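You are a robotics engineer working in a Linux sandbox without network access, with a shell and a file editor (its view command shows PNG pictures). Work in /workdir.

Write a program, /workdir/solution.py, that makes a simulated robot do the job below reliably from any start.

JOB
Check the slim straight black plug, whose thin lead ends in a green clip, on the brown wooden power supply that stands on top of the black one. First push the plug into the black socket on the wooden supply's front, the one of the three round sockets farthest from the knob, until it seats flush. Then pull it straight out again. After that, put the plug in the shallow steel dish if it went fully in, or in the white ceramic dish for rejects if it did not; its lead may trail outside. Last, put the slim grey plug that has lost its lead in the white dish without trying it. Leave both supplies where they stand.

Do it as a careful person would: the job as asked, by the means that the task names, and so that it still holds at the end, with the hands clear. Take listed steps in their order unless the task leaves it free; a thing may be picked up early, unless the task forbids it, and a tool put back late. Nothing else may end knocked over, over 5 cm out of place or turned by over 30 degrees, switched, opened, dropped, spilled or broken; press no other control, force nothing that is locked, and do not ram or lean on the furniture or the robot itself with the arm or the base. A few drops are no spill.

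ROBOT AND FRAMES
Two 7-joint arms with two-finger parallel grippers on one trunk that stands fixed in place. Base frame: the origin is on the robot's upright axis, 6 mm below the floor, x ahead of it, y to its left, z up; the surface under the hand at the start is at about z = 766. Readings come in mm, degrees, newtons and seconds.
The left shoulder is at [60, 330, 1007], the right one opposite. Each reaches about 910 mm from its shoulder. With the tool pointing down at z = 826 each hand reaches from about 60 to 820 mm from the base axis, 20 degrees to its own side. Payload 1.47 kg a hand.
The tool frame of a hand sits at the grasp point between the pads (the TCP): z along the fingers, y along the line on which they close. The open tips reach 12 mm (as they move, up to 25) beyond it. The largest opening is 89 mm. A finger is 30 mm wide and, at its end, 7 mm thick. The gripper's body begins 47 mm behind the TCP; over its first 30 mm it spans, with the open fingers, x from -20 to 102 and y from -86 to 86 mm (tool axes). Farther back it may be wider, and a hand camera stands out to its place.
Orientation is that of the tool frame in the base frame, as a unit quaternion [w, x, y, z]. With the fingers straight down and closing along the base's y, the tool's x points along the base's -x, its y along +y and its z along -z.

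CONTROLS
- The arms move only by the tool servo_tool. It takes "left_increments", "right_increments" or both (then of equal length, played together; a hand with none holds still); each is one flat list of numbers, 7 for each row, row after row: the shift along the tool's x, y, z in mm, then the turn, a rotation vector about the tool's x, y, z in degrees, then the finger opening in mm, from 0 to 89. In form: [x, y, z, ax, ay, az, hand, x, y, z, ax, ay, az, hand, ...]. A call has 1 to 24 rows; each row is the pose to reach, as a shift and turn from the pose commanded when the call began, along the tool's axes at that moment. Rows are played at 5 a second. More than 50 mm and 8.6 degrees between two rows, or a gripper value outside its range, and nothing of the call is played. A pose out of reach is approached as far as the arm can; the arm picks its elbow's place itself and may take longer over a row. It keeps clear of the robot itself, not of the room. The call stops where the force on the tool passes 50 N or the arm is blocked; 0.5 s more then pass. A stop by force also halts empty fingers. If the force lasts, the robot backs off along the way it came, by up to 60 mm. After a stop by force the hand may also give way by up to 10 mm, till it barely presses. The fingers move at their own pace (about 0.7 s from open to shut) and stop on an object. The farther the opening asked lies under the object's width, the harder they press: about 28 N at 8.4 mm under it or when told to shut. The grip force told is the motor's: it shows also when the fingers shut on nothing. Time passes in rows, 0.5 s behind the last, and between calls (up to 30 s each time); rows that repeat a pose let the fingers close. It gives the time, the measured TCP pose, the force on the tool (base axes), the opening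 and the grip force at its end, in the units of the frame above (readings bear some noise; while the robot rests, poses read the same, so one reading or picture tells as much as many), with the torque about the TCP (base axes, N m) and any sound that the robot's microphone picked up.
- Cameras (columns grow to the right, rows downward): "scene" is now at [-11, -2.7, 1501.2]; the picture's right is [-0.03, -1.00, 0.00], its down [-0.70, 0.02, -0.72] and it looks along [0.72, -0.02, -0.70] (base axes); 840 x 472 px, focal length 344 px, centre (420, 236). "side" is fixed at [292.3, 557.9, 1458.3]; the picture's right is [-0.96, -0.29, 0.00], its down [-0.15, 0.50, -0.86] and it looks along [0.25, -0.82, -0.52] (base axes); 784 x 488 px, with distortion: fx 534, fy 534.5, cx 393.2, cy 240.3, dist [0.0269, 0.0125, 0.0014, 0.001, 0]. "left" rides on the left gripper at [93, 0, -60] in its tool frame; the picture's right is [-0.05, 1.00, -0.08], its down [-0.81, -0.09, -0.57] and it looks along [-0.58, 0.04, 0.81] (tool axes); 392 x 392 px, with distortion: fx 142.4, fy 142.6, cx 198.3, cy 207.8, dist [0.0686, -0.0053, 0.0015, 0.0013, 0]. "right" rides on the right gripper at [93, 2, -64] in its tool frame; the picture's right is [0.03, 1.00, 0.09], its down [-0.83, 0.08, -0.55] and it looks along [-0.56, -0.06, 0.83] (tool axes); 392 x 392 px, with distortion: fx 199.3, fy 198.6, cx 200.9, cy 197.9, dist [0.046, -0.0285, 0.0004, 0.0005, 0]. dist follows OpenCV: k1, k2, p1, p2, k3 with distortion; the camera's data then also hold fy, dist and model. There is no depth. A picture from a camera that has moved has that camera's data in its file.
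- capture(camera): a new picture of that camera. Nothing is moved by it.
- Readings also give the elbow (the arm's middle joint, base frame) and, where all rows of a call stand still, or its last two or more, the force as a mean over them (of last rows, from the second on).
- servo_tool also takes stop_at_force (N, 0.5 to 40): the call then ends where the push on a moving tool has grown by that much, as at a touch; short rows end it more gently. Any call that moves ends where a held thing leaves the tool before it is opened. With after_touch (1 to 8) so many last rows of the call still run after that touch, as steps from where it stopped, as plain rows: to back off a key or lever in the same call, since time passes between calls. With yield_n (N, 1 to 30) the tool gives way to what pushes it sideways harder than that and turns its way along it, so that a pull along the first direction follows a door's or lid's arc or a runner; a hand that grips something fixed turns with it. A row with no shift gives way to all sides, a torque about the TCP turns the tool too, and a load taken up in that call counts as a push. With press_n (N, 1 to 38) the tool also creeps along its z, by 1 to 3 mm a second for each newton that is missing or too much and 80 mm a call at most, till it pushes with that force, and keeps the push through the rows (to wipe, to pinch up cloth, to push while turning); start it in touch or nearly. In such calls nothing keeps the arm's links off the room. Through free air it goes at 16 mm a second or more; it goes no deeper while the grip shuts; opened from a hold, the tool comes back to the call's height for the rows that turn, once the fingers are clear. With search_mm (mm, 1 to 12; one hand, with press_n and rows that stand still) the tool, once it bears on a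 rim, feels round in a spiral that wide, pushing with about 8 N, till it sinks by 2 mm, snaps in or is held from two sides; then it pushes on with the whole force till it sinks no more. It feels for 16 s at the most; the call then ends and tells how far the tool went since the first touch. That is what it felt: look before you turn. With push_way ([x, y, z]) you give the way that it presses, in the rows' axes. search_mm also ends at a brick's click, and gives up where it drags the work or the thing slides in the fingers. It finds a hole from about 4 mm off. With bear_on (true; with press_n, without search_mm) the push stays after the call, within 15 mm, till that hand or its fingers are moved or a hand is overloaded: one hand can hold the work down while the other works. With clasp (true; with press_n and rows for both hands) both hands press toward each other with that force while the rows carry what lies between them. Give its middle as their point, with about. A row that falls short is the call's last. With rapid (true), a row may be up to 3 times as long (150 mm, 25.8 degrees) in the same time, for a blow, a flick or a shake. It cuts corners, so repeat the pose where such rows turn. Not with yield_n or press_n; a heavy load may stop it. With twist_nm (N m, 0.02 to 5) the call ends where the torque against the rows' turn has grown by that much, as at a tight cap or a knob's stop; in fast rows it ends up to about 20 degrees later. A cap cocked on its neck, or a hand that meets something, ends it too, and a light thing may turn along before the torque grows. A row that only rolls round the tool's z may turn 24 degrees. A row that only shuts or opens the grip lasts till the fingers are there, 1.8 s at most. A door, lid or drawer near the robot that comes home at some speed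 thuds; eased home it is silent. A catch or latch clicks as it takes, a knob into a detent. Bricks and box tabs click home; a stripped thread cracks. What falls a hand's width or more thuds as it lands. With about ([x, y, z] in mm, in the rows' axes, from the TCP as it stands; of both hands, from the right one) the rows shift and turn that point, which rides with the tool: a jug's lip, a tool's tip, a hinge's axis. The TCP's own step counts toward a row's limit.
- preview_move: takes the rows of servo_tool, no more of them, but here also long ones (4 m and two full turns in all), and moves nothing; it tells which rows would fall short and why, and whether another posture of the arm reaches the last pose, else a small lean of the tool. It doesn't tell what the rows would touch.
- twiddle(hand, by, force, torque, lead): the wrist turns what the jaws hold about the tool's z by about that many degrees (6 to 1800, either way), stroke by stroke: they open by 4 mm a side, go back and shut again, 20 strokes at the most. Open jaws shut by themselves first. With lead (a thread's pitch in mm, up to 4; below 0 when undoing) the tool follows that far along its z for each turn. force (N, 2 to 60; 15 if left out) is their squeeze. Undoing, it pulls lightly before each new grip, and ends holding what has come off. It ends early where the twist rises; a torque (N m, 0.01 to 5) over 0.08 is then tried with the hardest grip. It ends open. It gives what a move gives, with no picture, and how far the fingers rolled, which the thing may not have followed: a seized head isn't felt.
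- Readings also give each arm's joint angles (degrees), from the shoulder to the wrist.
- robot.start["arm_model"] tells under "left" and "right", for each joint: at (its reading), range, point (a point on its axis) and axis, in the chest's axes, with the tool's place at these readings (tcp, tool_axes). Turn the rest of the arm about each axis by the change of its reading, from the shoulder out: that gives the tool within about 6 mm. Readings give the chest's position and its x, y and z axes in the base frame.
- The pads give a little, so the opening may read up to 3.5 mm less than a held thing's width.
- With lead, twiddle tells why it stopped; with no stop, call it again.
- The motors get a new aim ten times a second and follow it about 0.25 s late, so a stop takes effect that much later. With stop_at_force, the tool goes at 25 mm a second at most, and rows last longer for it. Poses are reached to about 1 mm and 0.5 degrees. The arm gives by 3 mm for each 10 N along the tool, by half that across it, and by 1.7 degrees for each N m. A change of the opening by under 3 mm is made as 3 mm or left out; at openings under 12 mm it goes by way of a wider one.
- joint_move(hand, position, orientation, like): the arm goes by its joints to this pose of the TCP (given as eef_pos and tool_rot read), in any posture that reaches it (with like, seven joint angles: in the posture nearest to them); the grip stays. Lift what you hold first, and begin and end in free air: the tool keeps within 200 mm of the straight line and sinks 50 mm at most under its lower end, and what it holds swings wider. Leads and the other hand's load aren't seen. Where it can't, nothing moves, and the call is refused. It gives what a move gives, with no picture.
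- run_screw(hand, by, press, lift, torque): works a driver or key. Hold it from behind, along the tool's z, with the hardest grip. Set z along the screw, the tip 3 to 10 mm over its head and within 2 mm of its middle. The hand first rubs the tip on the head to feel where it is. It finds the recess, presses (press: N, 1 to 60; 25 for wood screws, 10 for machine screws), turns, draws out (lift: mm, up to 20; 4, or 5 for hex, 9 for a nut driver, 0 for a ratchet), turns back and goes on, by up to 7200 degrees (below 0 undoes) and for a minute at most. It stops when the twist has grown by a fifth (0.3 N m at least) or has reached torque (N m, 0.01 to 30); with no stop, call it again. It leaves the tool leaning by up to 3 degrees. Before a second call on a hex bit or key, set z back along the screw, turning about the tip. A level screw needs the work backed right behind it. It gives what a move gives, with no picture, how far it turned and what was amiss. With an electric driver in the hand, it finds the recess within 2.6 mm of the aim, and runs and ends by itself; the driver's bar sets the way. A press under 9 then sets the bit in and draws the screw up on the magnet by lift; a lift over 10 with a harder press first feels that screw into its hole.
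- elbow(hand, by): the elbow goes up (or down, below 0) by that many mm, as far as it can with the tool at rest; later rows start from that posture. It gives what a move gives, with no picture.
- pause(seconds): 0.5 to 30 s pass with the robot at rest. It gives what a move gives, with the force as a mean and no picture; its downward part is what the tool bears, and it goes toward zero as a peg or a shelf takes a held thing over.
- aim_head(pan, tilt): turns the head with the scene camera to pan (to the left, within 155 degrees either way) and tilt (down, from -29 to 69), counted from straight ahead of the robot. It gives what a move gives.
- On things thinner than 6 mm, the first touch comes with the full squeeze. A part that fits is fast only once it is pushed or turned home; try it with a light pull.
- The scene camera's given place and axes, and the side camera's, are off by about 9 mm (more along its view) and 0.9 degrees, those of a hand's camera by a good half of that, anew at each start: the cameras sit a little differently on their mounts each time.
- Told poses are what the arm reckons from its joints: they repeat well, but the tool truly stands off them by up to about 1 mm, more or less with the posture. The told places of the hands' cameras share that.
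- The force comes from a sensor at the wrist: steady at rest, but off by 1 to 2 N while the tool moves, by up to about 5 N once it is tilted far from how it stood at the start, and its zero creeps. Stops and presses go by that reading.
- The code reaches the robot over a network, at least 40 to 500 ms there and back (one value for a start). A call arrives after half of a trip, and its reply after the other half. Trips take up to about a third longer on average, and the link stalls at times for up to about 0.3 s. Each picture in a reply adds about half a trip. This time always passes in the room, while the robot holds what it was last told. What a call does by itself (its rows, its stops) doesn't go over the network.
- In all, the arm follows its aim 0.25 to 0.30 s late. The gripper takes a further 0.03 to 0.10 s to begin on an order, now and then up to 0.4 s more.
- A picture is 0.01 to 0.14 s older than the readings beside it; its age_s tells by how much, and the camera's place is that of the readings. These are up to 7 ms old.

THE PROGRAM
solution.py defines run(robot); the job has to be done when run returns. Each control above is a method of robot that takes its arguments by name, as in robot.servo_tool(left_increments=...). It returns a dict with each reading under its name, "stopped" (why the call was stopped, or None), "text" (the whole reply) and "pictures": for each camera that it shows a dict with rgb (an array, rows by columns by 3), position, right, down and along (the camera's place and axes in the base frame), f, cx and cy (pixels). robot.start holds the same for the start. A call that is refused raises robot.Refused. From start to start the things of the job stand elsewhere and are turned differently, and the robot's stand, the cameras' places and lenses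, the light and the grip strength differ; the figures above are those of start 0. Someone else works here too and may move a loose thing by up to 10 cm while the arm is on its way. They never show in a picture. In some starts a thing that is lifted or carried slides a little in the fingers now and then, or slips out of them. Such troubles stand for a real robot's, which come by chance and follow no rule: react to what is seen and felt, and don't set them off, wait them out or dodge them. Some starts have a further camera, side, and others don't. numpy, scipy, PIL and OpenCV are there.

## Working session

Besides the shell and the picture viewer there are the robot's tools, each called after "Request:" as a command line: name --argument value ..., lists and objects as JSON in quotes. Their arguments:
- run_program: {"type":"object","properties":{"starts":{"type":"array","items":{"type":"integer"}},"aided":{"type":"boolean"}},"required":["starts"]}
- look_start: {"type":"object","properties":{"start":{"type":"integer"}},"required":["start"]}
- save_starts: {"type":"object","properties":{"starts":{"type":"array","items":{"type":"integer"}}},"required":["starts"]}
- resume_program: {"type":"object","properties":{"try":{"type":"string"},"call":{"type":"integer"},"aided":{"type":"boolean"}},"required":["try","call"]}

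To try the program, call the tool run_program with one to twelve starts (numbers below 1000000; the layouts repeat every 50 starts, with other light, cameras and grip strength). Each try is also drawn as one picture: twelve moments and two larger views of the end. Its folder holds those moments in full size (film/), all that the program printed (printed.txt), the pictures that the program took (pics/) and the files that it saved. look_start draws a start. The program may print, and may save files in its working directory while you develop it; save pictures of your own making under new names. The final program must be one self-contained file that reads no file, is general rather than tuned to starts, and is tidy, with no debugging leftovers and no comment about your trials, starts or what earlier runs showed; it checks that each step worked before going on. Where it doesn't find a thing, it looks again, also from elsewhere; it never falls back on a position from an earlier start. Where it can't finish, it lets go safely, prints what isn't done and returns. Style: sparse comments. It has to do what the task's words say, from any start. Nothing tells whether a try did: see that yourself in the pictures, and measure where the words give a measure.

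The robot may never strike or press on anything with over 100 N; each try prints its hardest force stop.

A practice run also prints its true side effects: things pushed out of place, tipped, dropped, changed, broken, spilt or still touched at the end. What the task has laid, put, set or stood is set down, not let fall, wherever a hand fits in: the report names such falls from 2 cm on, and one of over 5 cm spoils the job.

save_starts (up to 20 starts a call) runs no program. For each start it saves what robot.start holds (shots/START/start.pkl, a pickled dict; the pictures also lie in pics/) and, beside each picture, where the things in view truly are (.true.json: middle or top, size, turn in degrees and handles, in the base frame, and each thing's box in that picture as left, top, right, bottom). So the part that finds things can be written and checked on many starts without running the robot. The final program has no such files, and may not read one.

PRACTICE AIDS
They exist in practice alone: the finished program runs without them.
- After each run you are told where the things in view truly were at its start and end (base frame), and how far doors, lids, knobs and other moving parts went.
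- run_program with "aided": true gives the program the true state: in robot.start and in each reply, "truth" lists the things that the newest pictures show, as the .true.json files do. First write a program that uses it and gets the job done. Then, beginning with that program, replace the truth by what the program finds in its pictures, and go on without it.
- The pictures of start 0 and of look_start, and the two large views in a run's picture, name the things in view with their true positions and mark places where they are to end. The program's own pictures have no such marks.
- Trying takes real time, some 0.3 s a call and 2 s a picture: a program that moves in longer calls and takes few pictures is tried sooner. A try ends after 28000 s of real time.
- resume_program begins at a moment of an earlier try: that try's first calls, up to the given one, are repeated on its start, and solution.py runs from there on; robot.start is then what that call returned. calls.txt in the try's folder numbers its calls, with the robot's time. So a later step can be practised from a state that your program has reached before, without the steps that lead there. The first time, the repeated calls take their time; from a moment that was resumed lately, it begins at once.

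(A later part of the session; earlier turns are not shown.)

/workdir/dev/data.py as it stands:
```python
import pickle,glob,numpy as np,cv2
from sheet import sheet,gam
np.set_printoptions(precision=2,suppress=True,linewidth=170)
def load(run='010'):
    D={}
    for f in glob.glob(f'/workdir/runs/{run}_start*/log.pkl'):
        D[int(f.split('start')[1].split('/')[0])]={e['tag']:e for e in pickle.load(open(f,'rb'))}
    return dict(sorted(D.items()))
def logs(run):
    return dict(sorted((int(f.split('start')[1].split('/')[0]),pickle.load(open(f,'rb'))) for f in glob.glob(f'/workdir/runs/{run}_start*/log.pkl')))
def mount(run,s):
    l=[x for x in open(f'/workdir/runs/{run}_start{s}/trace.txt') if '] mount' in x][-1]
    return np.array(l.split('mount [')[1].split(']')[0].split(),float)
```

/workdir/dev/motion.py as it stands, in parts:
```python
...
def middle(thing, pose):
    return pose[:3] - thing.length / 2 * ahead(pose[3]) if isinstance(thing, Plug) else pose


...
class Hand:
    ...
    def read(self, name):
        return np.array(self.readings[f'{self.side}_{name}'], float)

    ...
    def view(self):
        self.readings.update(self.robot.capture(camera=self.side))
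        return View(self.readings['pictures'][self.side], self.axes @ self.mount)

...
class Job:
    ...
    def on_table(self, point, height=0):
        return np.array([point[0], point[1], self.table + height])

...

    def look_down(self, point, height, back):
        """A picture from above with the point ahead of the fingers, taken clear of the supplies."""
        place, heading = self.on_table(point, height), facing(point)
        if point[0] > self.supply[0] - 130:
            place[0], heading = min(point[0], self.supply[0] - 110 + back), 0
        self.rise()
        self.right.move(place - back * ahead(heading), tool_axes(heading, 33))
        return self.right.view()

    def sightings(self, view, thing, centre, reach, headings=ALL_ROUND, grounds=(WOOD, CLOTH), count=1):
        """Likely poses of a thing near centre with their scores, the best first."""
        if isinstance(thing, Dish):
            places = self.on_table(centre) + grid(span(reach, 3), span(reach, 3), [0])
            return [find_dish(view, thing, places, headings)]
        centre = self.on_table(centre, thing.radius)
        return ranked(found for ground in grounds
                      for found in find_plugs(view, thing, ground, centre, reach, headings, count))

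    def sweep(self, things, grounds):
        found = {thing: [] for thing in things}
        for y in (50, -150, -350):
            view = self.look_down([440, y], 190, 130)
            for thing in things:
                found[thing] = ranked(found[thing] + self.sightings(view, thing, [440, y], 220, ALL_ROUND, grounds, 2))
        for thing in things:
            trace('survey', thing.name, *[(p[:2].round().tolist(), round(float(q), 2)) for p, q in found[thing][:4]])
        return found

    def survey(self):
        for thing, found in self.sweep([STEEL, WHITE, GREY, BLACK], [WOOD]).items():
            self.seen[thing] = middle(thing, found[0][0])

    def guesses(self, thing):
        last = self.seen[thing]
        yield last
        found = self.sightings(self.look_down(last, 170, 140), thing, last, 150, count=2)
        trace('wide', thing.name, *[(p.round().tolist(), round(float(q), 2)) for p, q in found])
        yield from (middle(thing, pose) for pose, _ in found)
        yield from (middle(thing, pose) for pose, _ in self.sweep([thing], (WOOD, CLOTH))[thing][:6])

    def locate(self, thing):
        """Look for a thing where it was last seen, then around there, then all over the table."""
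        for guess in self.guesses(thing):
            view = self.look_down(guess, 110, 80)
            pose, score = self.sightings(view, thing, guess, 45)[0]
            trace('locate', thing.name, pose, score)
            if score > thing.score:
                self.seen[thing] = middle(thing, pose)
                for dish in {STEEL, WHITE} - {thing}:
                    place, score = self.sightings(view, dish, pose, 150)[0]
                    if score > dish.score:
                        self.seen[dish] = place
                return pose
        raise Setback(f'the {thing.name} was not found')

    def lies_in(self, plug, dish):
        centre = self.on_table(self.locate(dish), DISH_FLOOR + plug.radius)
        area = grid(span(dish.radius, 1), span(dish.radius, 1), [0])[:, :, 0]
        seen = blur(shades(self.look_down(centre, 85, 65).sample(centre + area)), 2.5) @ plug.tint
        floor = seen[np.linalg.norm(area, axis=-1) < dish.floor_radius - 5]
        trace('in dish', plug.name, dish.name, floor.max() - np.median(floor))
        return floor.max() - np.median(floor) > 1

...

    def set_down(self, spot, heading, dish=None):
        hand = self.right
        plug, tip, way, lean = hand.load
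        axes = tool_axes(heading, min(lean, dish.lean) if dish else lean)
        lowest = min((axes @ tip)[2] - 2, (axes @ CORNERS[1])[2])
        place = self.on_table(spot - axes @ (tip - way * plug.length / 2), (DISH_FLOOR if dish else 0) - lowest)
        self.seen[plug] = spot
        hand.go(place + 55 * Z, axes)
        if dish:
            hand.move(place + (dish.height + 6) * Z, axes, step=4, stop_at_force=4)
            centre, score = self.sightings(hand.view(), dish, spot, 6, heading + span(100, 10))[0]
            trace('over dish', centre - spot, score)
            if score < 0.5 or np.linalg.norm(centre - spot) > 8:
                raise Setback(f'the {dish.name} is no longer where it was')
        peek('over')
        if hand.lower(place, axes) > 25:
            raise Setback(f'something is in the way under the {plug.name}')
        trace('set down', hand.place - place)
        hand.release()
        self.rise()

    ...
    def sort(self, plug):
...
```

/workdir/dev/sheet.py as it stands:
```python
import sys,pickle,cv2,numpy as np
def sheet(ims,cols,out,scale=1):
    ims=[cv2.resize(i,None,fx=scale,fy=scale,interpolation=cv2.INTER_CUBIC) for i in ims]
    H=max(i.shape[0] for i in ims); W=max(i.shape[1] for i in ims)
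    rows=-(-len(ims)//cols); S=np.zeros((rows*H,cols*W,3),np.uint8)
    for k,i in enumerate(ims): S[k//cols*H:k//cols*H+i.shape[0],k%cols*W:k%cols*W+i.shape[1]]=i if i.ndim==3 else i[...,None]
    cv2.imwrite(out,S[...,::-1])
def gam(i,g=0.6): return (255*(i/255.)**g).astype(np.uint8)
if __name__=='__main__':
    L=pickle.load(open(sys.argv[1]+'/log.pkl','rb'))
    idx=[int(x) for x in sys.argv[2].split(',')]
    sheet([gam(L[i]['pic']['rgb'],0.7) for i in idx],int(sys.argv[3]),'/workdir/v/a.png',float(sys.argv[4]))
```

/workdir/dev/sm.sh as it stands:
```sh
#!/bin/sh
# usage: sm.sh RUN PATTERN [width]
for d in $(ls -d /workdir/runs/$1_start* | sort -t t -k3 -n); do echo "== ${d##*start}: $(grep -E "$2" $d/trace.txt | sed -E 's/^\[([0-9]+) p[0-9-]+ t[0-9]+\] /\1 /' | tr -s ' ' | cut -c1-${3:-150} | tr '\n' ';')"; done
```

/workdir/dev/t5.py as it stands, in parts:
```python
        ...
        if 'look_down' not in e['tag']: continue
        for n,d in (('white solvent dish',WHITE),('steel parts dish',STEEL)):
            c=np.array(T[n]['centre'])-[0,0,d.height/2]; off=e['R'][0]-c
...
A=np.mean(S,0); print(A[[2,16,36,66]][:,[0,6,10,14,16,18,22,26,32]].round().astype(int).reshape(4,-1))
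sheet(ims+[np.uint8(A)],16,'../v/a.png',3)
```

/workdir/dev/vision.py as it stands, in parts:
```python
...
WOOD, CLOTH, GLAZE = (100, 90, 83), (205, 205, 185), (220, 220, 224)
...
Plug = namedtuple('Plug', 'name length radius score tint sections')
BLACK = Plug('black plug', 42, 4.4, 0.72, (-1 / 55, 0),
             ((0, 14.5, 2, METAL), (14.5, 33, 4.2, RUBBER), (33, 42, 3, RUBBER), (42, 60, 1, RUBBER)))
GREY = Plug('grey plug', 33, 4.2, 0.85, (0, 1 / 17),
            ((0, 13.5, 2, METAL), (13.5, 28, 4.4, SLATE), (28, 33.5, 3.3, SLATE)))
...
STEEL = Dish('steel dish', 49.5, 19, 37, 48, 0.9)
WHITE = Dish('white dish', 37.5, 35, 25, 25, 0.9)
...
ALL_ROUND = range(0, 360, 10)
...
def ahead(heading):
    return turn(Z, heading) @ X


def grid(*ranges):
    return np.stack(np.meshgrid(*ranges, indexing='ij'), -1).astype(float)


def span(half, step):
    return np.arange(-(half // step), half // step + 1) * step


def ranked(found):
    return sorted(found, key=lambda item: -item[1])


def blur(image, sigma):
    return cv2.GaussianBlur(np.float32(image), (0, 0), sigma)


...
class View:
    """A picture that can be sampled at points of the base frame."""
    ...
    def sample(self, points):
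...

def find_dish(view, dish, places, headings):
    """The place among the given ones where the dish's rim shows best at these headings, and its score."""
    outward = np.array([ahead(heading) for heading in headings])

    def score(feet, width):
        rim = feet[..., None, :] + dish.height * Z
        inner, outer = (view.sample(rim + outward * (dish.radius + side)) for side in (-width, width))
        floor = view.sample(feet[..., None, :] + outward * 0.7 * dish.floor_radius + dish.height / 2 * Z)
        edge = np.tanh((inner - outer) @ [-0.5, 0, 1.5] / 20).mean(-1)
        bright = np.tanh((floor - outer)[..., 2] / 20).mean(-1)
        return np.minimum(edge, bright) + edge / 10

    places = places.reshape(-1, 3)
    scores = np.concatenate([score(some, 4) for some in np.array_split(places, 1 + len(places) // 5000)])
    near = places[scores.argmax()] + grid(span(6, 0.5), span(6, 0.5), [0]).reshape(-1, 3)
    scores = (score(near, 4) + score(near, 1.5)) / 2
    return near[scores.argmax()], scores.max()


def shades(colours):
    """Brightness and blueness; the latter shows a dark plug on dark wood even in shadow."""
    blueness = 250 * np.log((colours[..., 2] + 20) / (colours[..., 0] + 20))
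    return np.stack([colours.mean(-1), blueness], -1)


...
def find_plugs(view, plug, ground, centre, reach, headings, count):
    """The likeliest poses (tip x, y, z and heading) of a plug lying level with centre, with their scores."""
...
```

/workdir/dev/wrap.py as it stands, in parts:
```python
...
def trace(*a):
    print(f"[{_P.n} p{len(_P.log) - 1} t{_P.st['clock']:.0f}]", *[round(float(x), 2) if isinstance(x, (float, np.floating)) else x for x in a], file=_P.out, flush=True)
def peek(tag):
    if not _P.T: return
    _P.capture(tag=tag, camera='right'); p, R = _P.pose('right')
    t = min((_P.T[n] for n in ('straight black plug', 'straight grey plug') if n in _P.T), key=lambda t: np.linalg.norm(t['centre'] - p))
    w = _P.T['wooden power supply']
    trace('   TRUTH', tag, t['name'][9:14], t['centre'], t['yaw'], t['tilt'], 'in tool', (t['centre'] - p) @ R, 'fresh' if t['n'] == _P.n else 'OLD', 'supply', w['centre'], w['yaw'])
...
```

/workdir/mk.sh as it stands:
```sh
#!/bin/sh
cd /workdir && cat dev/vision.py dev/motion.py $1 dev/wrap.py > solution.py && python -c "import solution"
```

```bash
cd /workdir; dev/sm.sh 018 "\] in [0-9-]|search|went since" 110; dev/sm.sh 018 "close|over dish|set down|in dish" 62; grep -E "feed|heard|TRUTH" runs/018_start18/trace.txt | cut -c1-170
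```

```text
== 1: 49 in 1.13 [-1. -0.6 -0.2];50 search {} 7.91 [-0.1 -0.2 0.1];
== 10: 47 in 10.78 [-1.6 -0.2 0.1];
== 13: 49 in 0.44 [-1.1 -0.8 -0.5];50 search {} 0.45 [-7.1 -2.2 0.1];51 >> servo_tool the right tool went since the first touch: [9.2, -0.9, 0.2] | stopped in row 6 (right hand): ;51 search {'search_mm': 5} 9.95 [-2. -0.6 1. ];
== 14: 48 in 3.56 [-0.6 -1. 0.3];49 search {} 12.39 [-9.2 -3.5 2. ];
== 15: 49 in 10.75 [-1.1 -0.1 0. ];
== 17: 49 in 0.82 [-1.2 -0.4 0.5];50 search {} 9.83 [-11.4 -4.3 2.2];
== 18: 49 in 2.1 [-0.8 0.2 0.7];50 search {} 11.1 [-5.2 -1.6 1.6];
== 19: 50 in 1.63 [-0.2 -0.1 0.1];51 search {} 10.92 [-9.3 -1. 1. ];
== 1: 28 close black plug [ 0.7 -0.39 0. 0.36] 0.8;80 over dish [2. 1. 0.] 1.1;84 set down [-0.2 -0. 1.33];90 in dish black plug steel dish 2.06;99 close grey plug [ 0.31 -0.63 0. -0.1 ] 0.89;110 over dish [0. 1. 0.] 1.1;114 set down [ 1.13 -0.39 1.77];120 in dish grey plug white dish 1.83;126 in dish black plug steel dish 1.95;132 in dish grey plug white dish 1.79;
== 10: 28 close black plug [ 0.12 0.17 0. -0.15] 0.76;78 over dish [0.5 1. 0. ] 1.1;82 set down [ 0.4 -0.15 0.75];88 in dish black plug steel dish 1.65;97 close grey plug [ 0.17 -0.47 0. 0.59] 0.86;108 over dish [1. 2.5 0. ] 0.54;112 set down [0.04 0.28 1.8 ];118 in dish grey plug white dish 1.99;124 in dish black plug steel dish 1.7;130 in dish grey plug white dish 1.98;
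== 13: 28 close black plug [-0.22 0.06 0. -0.45] 0.77;83 over dish [1.5 1.5 0. ] 1.1;87 set down [-0.6 0.05 0.35];93 in dish black plug steel dish 1.42;102 close grey plug [17.81 16.06 0. 5.16] 0.24;114 close grey plug [-1.49 -0.56 0. -0.54] 0.89;125 over dish [-1. 3. 0.] 1.09;129 set down [-0.04 0.39 2.15];135 in dish grey plug white dish 1.88;141 in dish black plug steel dish 1.56;147 in dish grey plug white dish 1.91;
== 14: 28 close black plug [-0.27 0.72 0. 0.25] 0.84;76 over dish [-0.5 1. 0. ] 1.1;80 set down [-0.15 0.06 1.42];86 in dish black plug steel dish 1.45;95 close grey plug [-1.66 0.04 0. 0.03] 0.89;106 over dish [0. 2. 0.] 1.08;110 set down [ 0.07 -0.07 2.24];116 in dish grey plug white dish 1.65;122 in dish black plug steel dish 1.49;128 in dish grey plug white dish 1.63;
== 15: 28 close black plug [ 0.19 -0.51 0. 0.04] 0.85;78 over dish [1.5 1. 0. ] 1.1;82 set down [0.5 0.66 1.15];88 in dish black plug steel dish 1.43;97 close grey plug [ 0.14 -0.51 0. 0.64] 0.9;108 over dish [1. 1. 0.] 0.91;112 set down [-0.3 -0.63 1.75];118 in dish grey plug white dish 1.8;124 in dish black plug steel dish 1.46;130 in dish grey plug white dish 1.8;
== 17: 28 close black plug [0.25 0.21 0. 0.86] 0.84;80 over dish [-0.5 0.5 0. ] 1.1;84 set down [-0.04 -0.28 0.55];90 in dish black plug steel dish 1.19;98 close grey plug [ 0.47 0.1 0. -0.75] 0.88;109 over dish [0.5 2.5 0. ] 1.09;113 set down [-0.29 -0.31 1.61];119 in dish grey plug white dish 2.05;126 in dish black plug steel dish 1.19;132 in dish grey plug white dish 2.09;
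== 18: 28 close black plug [-0.7 -0.22 0. 0.02] 0.81;85 over dish [0. 1.5 0. ] 1.01;89 set down [-0.4 -0.5 1.21];95 in dish black plug steel dish 1.55;104 close grey plug [-2.63 -1.32 0. -0.18] 0.9;115 over dish [-0.5 1.5 0. ] 1.1;119 set down [-0.15 0.19 2.72];125 in dish grey plug white dish 1.59;131 in dish black plug steel dish 1.49;137 in dish grey plug white dish 1.61;
== 19: 28 close black plug [-0.21 2.17 0. -0.05] 0.72;77 over dish [1. 0.5 0. ] 1.04;81 set down [0.2 0.56 0.45];87 in dish black plug steel dish 1.41;95 close grey plug [11.03 -3.53 0. 5.29] 0.27;108 close grey plug [ 0.56 -1.19 0. 0.56] 0.85;119 over dish [0. 1.5 0. ] 1.1;123 set down [ 0.23 -0.12 1.43];129 in dish grey plug white dish 1.77;135 in dish black plug steel dish 1.46;141 in dish grey plug white dish 1.74;
[33 p10 t55]    TRUTH gripped black [478.0, 0.0, 756.0] 2.0 90 in tool [-4.39 -0.54 31.77] fresh supply [814.0, -33.0, 925.0] -91.0
[43 p12 t74]    TRUTH carried black [637.0, 12.0, 907.0] -90.0 90 in tool [-4.55 -0.76 32.58] fresh supply [814.0, -33.0, 925.0] -91.0
[51 p13 t86] feed 1.4 [11.22  0.36 -0.26] [-9.  -2.1  2.2] [-4.8  0.8 25.9]
[52 p13 t87] feed 1.4 [11.21  0.6  -0.33] [-10.6  -2.6   1.7] [-4.4  0.9 25.9]
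[53 p13 t88] feed 1.4 [11.27  0.61 -0.25] [-11.8  -2.2   1.9] [-4.2  0.8 25.9]
[54 p13 t89] feed 1.4 [11.57  0.8  -0.46] [-14.9  -2.    1.5] [-2.4  0.3 25.4]
[55 p13 t90] feed 1.4 [11.71  0.94 -0.58] [-16.9  -2.7   1.8] [-2.1  0.2 25.4]
[56 p13 t91] feed 1.4 [11.86  1.13 -0.5 ] [-18.2  -2.1   2. ] [-1.8 -0.2 25.3]
[57 p13 t92] feed 1.4 [12.06  1.18 -0.54] [-19.2  -1.1   1.1] [-1.1 -0.2 25.3]
[58 p13 t93] feed 1.4 [12.43  1.27 -0.55] [-21.1  -1.7   1.5] [-0.4 -0.3 25.3]
[59 p13 t94] feed 1.4 [13.24  1.52  0.04] [-20.7  -0.6   1. ] [ 2.3 -1.1 24.7]
[60 p13 t95]    >> servo_tool heard: snap
[60 p13 t95] feed 1.4 [14.93  1.76  0.74] [-21.6  -1.4   1.9] [ 2.7 -1.  24.5]
[61 p13 t96] feed 1.4 [15.27  2.03  0.74] [-23.4  -0.8   2.3] [ 3.6 -1.4 24.1]
[62 p14 t96]    TRUTH pushed black [721.0, 11.0, 908.0] -92.0 89 in tool [-4.65  0.16 30.91] fresh supply [817.0, -33.0, 925.0] -91.0
[63 p14 t97] feed -3 [15.03  1.86  0.34] [-15.7   2.2  -0.9] [ 2.1 -1.2 24.2]
[64 p14 t98] feed -3 [14.86  1.45 -0.04] [-11.4   3.8  -2. ] [ 0.9 -0.9 24.3]
[65 p14 t100] feed -3 [14.8   1.08 -0.13] [-5.3  4.9 -2.9] [ 0.  -0.9 24.5]
[66 p14 t100] feed -3 [14.76  0.89  0.15] [-0.2  5.5 -2.9] [-0.1 -0.9 24.6]
[67 p14 t101] feed -3 [14.67  0.79  0.55] [ 3.6  4.8 -2.5] [-0.4 -0.9 24.6]
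[68 p14 t102] feed -3 [14.44  0.58  0.65] [ 7.4  5.3 -3.2] [-0.8 -0.9 24.9]
[69 p14 t103] feed -3 [14.11 -0.03  0.52] [11.3  4.6 -2.6] [-1.3 -0.8 25. ]
[70 p14 t104] feed -3 [13.81 -0.86  0.64] [15.3  4.9 -2.7] [-2.4 -0.9 25.2]
[71 p14 t106]    >> servo_tool heard: pop
[71 p14 t106] feed -3 [ 2.16  1.93 -0.15] [ 0.1  0.  -0.2] [-1.2 -1.3 24.6]
[72 p14 t106] feed -3 [-0.6   2.37 -0.99] [ 0.2  0.  -0.3] [-1.3 -1.  24.8]
[73 p14 t107] feed -7 [-7.71  2.7  -0.39] [ 0.2  0.1 -0.2] [-1.3 -1.  24.6]
[74 p14 t108] feed -7 [-14.41   2.74  -0.19] [ 0.3 -0.1 -0.1] [-1.2 -1.1 24.8]
[86 p17 t131]    TRUTH over black [449.0, -200.0, 783.0] 0.0 87 in tool [-4.3  -0.28 30.93] fresh supply [816.0, -33.0, 925.0] -91.0
[109 p22 t162]    TRUTH gripped grey  [426.0, 77.0, 755.0] -81.0 90 in tool [ 1.25 -0.24 21.7 ] fresh supply [816.0, -33.0, 925.0] -91.0
[116 p25 t170]    TRUTH over grey  [294.0, 15.0, 797.0] 17.0 90 in tool [ 1.77 -0.35 21.6 ] fresh supply [816.0, -33.0, 925.0] -91.0
```

```bash
cd /workdir/dev; cat > t6.py <<'EOF'
from data import *; from vision import *
import collections,sys
R=collections.defaultdict(list); ims=[]
for run in sys.argv[1:]:
  for s,l in logs(run).items():
    m=mount(run,s); V=lambda e: View(e['pic'],e['R'][1]@m)
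    for e in l:
        T=e['T']
        if run=='018' and 'set_down' in e['tag'] and s in (10,15,17): ims.append(e['pic']['rgb'])
        if 'look_down' not in e['tag']: continue
        for n,d in (('white solvent dish',WHITE),('steel parts dish',STEEL)):
            c=np.array(T[n]['centre'])-[0,0,d.height/2]; off=e['R'][0]-c
            if 55<np.linalg.norm(off[:2])<90 and -10<off[0]<35 and off[1]<0 and off[2]<130:
                inn=[k[9:13] for k in ('straight grey plug','straight black plug') if np.linalg.norm(np.array(T[k]['centre'])-c)<25]
                P=grid(span(44,1),span(44,1),[0])[:,:,0]; b=blur(shades(V(e).sample(c+[0,0,6.7]+P)),2)[np.linalg.norm(P,axis=-1)<d.floor_radius-5]
                md=np.median(b,0); b=b-md
                p,q=find_plugs(V(e),BLACK,GLAZE,c+[0,0,6.9],20,ALL_ROUND,1)[0]
                R[d.name,tuple(inn)].append((-b[:,0].min(),b[:,1].max(),-100*b[:,0].min()/md[0],100*q))
                if run=='018' and s==17 and 'lies_in' in e['tag'] and len(ims)<8: ims.append(e['pic']['rgb'])
for k,v in R.items():
    v=np.array(v); print(k,len(v))
    for i,n in enumerate(('dark','blue','rel','tmpl')):
        a=np.sort(v[:,i]).round().astype(int); print('  ',n,a[:5],a[len(a)//2],a[-5:])
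sheet(ims,4,'../v/a.png',1)
EOF
python t6.py 014 016 018
```

```text
('steel dish', ()) 33
   dark [18 20 22 24 24] 29 [39 39 43 46 49]
   blue [1 1 1 1 1] 2 [ 3  3  4  9 17]
   rel [ 9 10 11 12 12] 14 [17 19 20 21 22]
   tmpl [5 5 5 7 7] 45 [53 53 53 53 54]
('steel dish', ('blac',)) 58
   dark [68 71 72 74 76] 89 [112 119 120 127 127]
   blue [1 2 2 3 3] 7 [17 19 23 24 30]
   rel [40 40 40 41 41] 46 [52 52 52 53 53]
   tmpl [85 85 86 86 86] 88 [91 93 93 93 94]
('white dish', ()) 22
   dark [14 14 14 15 15] 25 [35 44 47 47 52]
   blue [1 1 1 1 1] 2 [ 3  3  4  5 10]
   rel [6 7 7 8 8] 12 [15 19 21 22 25]
   tmpl [42 43 45 46 46] 59 [67 68 68 70 71]
('white dish', ('grey',)) 71
   dark [15 20 20 20 23] 32 [40 40 41 41 43]
   blue [27 27 27 27 28] 32 [37 37 37 37 38]
   rel [10 11 12 12 12] 17 [22 22 22 22 22]
   tmpl [39 41 44 44 45] 58 [69 69 70 70 70]
```

View /workdir/v/a.png

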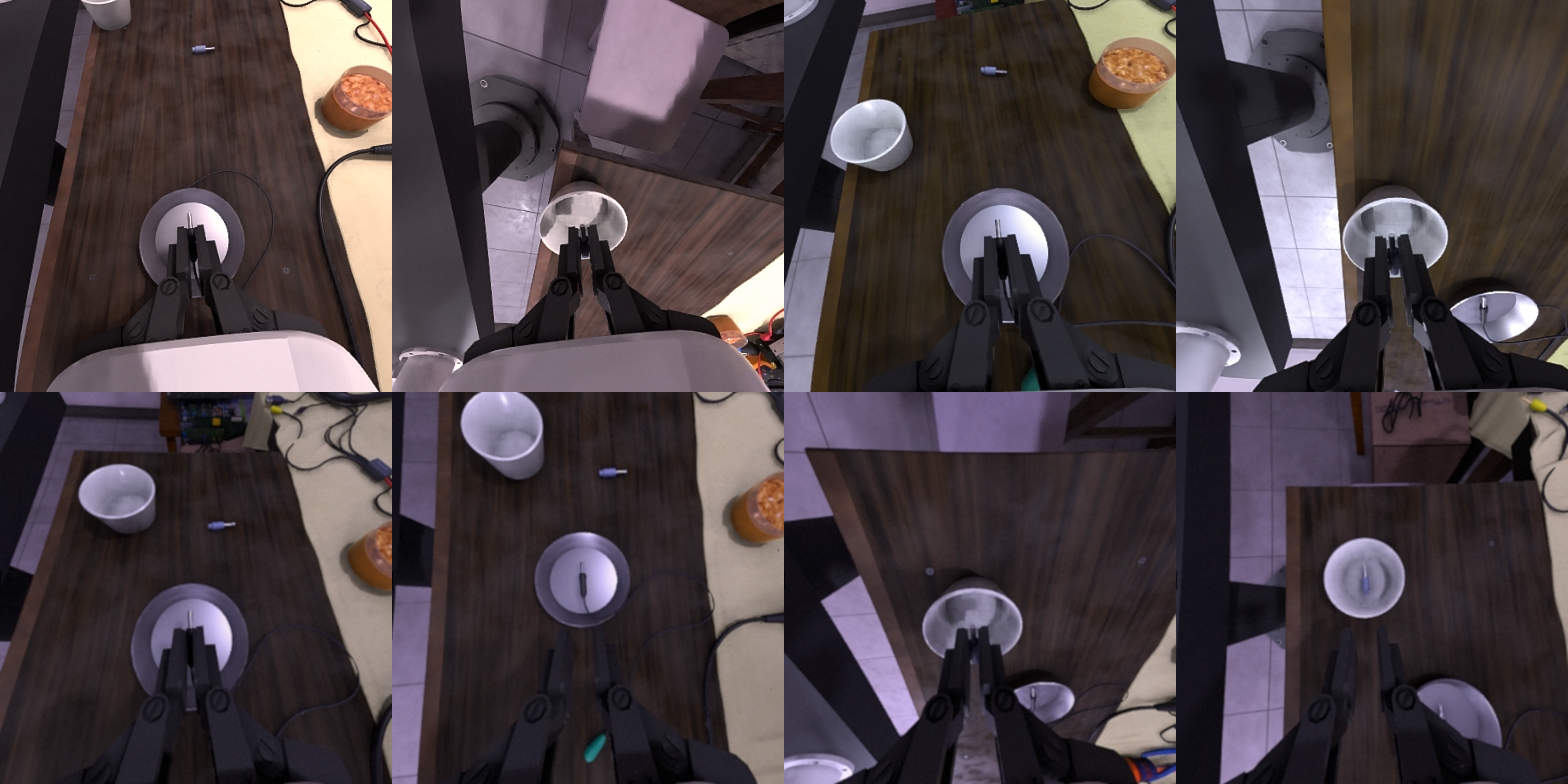

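```bash
cd /workdir/dev; cat > t7.py <<'EOF'
from data import *; import vision; from vision import *
import sys,inspect
src=inspect.getsource(find_dish)
rng=np.random.default_rng(0)
for name,s2 in (('old',src),('h-10',src.replace('dish.height / 2 * Z','(dish.height - 10) * Z')),('h-5',src.replace('dish.height / 2 * Z','(dish.height - 5) * Z'))):
  g=dict(vars(vision)); exec(s2,g); fd=g['find_dish']
  T={d.name:[] for d in (WHITE,STEEL)}; F={d.name:[] for d in (WHITE,STEEL)}; S={d.name:[] for d in (WHITE,STEEL)}; SF={d.name:[] for d in (WHITE,STEEL)}
  for run in sys.argv[1:]:
    for s,l in logs(run).items():
      m=mount(run,s); V=lambda e: View(e['pic'],e['R'][1]@m)
      for n,d in (('white solvent dish',WHITE),('steel parts dish',STEEL)):
        best=0
        for e in l:
            c=np.array(e['T'][n]['centre'])-[0,0,d.height/2] if n in e['T'] else None
            if c is None: continue
            if 'set_down' in e['tag'] and np.linalg.norm((e['R'][0]-c)[:2])<35:
                x=e['R'][1][:,0]; h=np.degrees(np.arctan2(x[1],x[0])); P=grid(span(6,3),span(6,3),[0])
                T[d.name].append(fd(V(e),d,c+P,h+span(100,10))[1])
                for r in (20,30,50,80):
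                  for a in range(0,360,60):
                    cc=c+r*ahead(a); p,q=fd(V(e),d,cc+P,h+span(100,10))
                    if np.linalg.norm(p-cc)<8: F[d.name].append(q)
            if 'sweep' in e['tag']:
                p,q=fd(V(e),d,c+grid(span(6,3),span(6,3),[0]),ALL_ROUND); best=max(best,q)
                P=(np.array([440,e['R'][0][1]+130,c[2]])+grid(span(220,3),span(220,3),[0])).reshape(-1,3); P=P[np.linalg.norm(P-c,axis=1)>30]
                SF[d.name].append(fd(V(e),d,P,ALL_ROUND)[1])
        S[d.name].append(best)
  for k in T: print(name,k,'true',np.sort(T[k])[:4],'false',np.sort(F[k])[-4:],'survey',np.sort(S[k])[:3],np.sort(SF[k])[-3:])
EOF
python t7.py 018
```

```text
old white dish true [0.54 0.89 1.08 1.09] false [0.49 0.51 0.54 0.6 ] survey [1.02 1.05 1.07] [0.81 0.82 0.9 ]
old steel dish true [1.   1.04 1.1  1.1 ] false [0.54 0.55 0.55 0.55] survey [1.09 1.09 1.09] [0.6  0.61 0.67]
h-10 white dish true [0.61 0.92 1.09 1.09] false [0.48 0.48 0.49 0.6 ] survey [1.04 1.07 1.07] [0.81 0.83 0.9 ]
h-10 steel dish true [1.   1.04 1.1  1.1 ] false [0.54 0.55 0.55 0.55] survey [1.09 1.09 1.09] [0.6  0.61 0.67]
h-5 white dish true [0.67 0.93 1.1  1.1 ] false [0.47 0.47 0.49 0.6 ] survey [1.06 1.07 1.08] [0.81 0.83 0.9 ]
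h-5 steel dish true [1.   1.04 1.1  1.1 ] false [0.54 0.55 0.55 0.55] survey [1.09 1.09 1.09] [0.6  0.61 0.67]
```

```bash
cd /workdir/dev; cat > rep.py <<'EOF'
class F:
    def __init__(s,n): s.n=n; s.t=open(n).read()
    def __call__(s,a,b):
        assert s.t.count(a)==1,(s.t.count(a),a)
        s.t=s.t.replace(a,b); open(s.n,'w').write(s.t)
    def between(s,a,b,new):
        i=s.t.index(a); j=s.t.index(b,i); s.t=s.t[:i]+new+s.t[j:]; open(s.n,'w').write(s.t)
v=F('/workdir/dev/vision.py'); m=F('/workdir/dev/motion.py')
EOF
python - <<'EOF'
from rep import *
v("floor = view.sample(feet[..., None, :] + outward * 0.7 * dish.floor_radius + dish.height / 2 * Z)","floor = view.sample(rim + outward * 0.7 * dish.floor_radius - 5 * Z)")
v("(-1 / 55, 0)","(-1 / 64, 0)")
v("(0, 1 / 17)","(0, 1 / 18)")
m.between("    def sightings(","    def locate(",'''    def sightings(self, view, thing, centre, reach, headings=ALL_ROUND, grounds=(WOOD, CLOTH), count=1):
        """Likely poses of a thing near centre with their scores, the best first."""
        if isinstance(thing, Plug):
            centre = self.on_table(centre, thing.radius)
            return ranked(found for ground in grounds
                          for found in find_plugs(view, thing, ground, centre, reach, headings, count))
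        places = self.on_table(centre) + grid(span(reach, 3), span(reach, 3), [0]).reshape(-1, 3)
        if thing is WHITE:
            # The steel dish's bright floor looks much like the white dish.
            apart = np.linalg.norm(places - self.seen[STEEL], axis=1)
            places = places[apart >= min(STEEL.radius, apart.max())]
        return [find_dish(view, thing, places, headings)]

    def sweep(self):
        return [(self.look_down([440, y], 190, 130), [440, y]) for y in (50, -150, -350)]

    def spot(self, thing, shots, reach, grounds=(WOOD, CLOTH)):
        found = ranked(sighting for view, centre in shots
                       for sighting in self.sightings(view, thing, centre, reach, grounds=grounds, count=2))
        trace('spot', thing.name, *[(p[:2].round().tolist(), round(float(q), 2)) for p, q in found[:4]])
        return [middle(thing, pose) for pose, _ in found]

    def survey(self):
        shots = self.sweep()
        for thing in (STEEL, WHITE, GREY, BLACK):
            self.seen[thing] = self.spot(thing, shots, 220, [WOOD])[0]

    def guesses(self, thing):
        last = self.seen[thing]
        yield last
        yield from self.spot(thing, [(self.look_down(last, 170, 140), last)], 150)
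        yield from self.spot(thing, self.sweep(), 220)[:6]

''')
v("""    places = places.reshape(-1, 3)
    scores = np.concatenate""","""    scores = np.concatenate""")
m.between("        seen = blur(shades(self.look_down","        trace('in dish'",'''        inside = np.linalg.norm(area, axis=-1) < dish.floor_radius - 5
        colours = self.look_down(centre, 85, 65).sample(centre + area)
        floor = blur(shades(colours * 200 / np.median(colours[inside] + 1)), 2)[inside] @ plug.tint
''')
m("if score < 0.5 or np.linalg.norm(centre - spot) > 8:","if score < 0.4 or np.linalg.norm(centre - spot) > 7:")
EOF
cd ..; ./mk.sh
```

```text
(no output)
```

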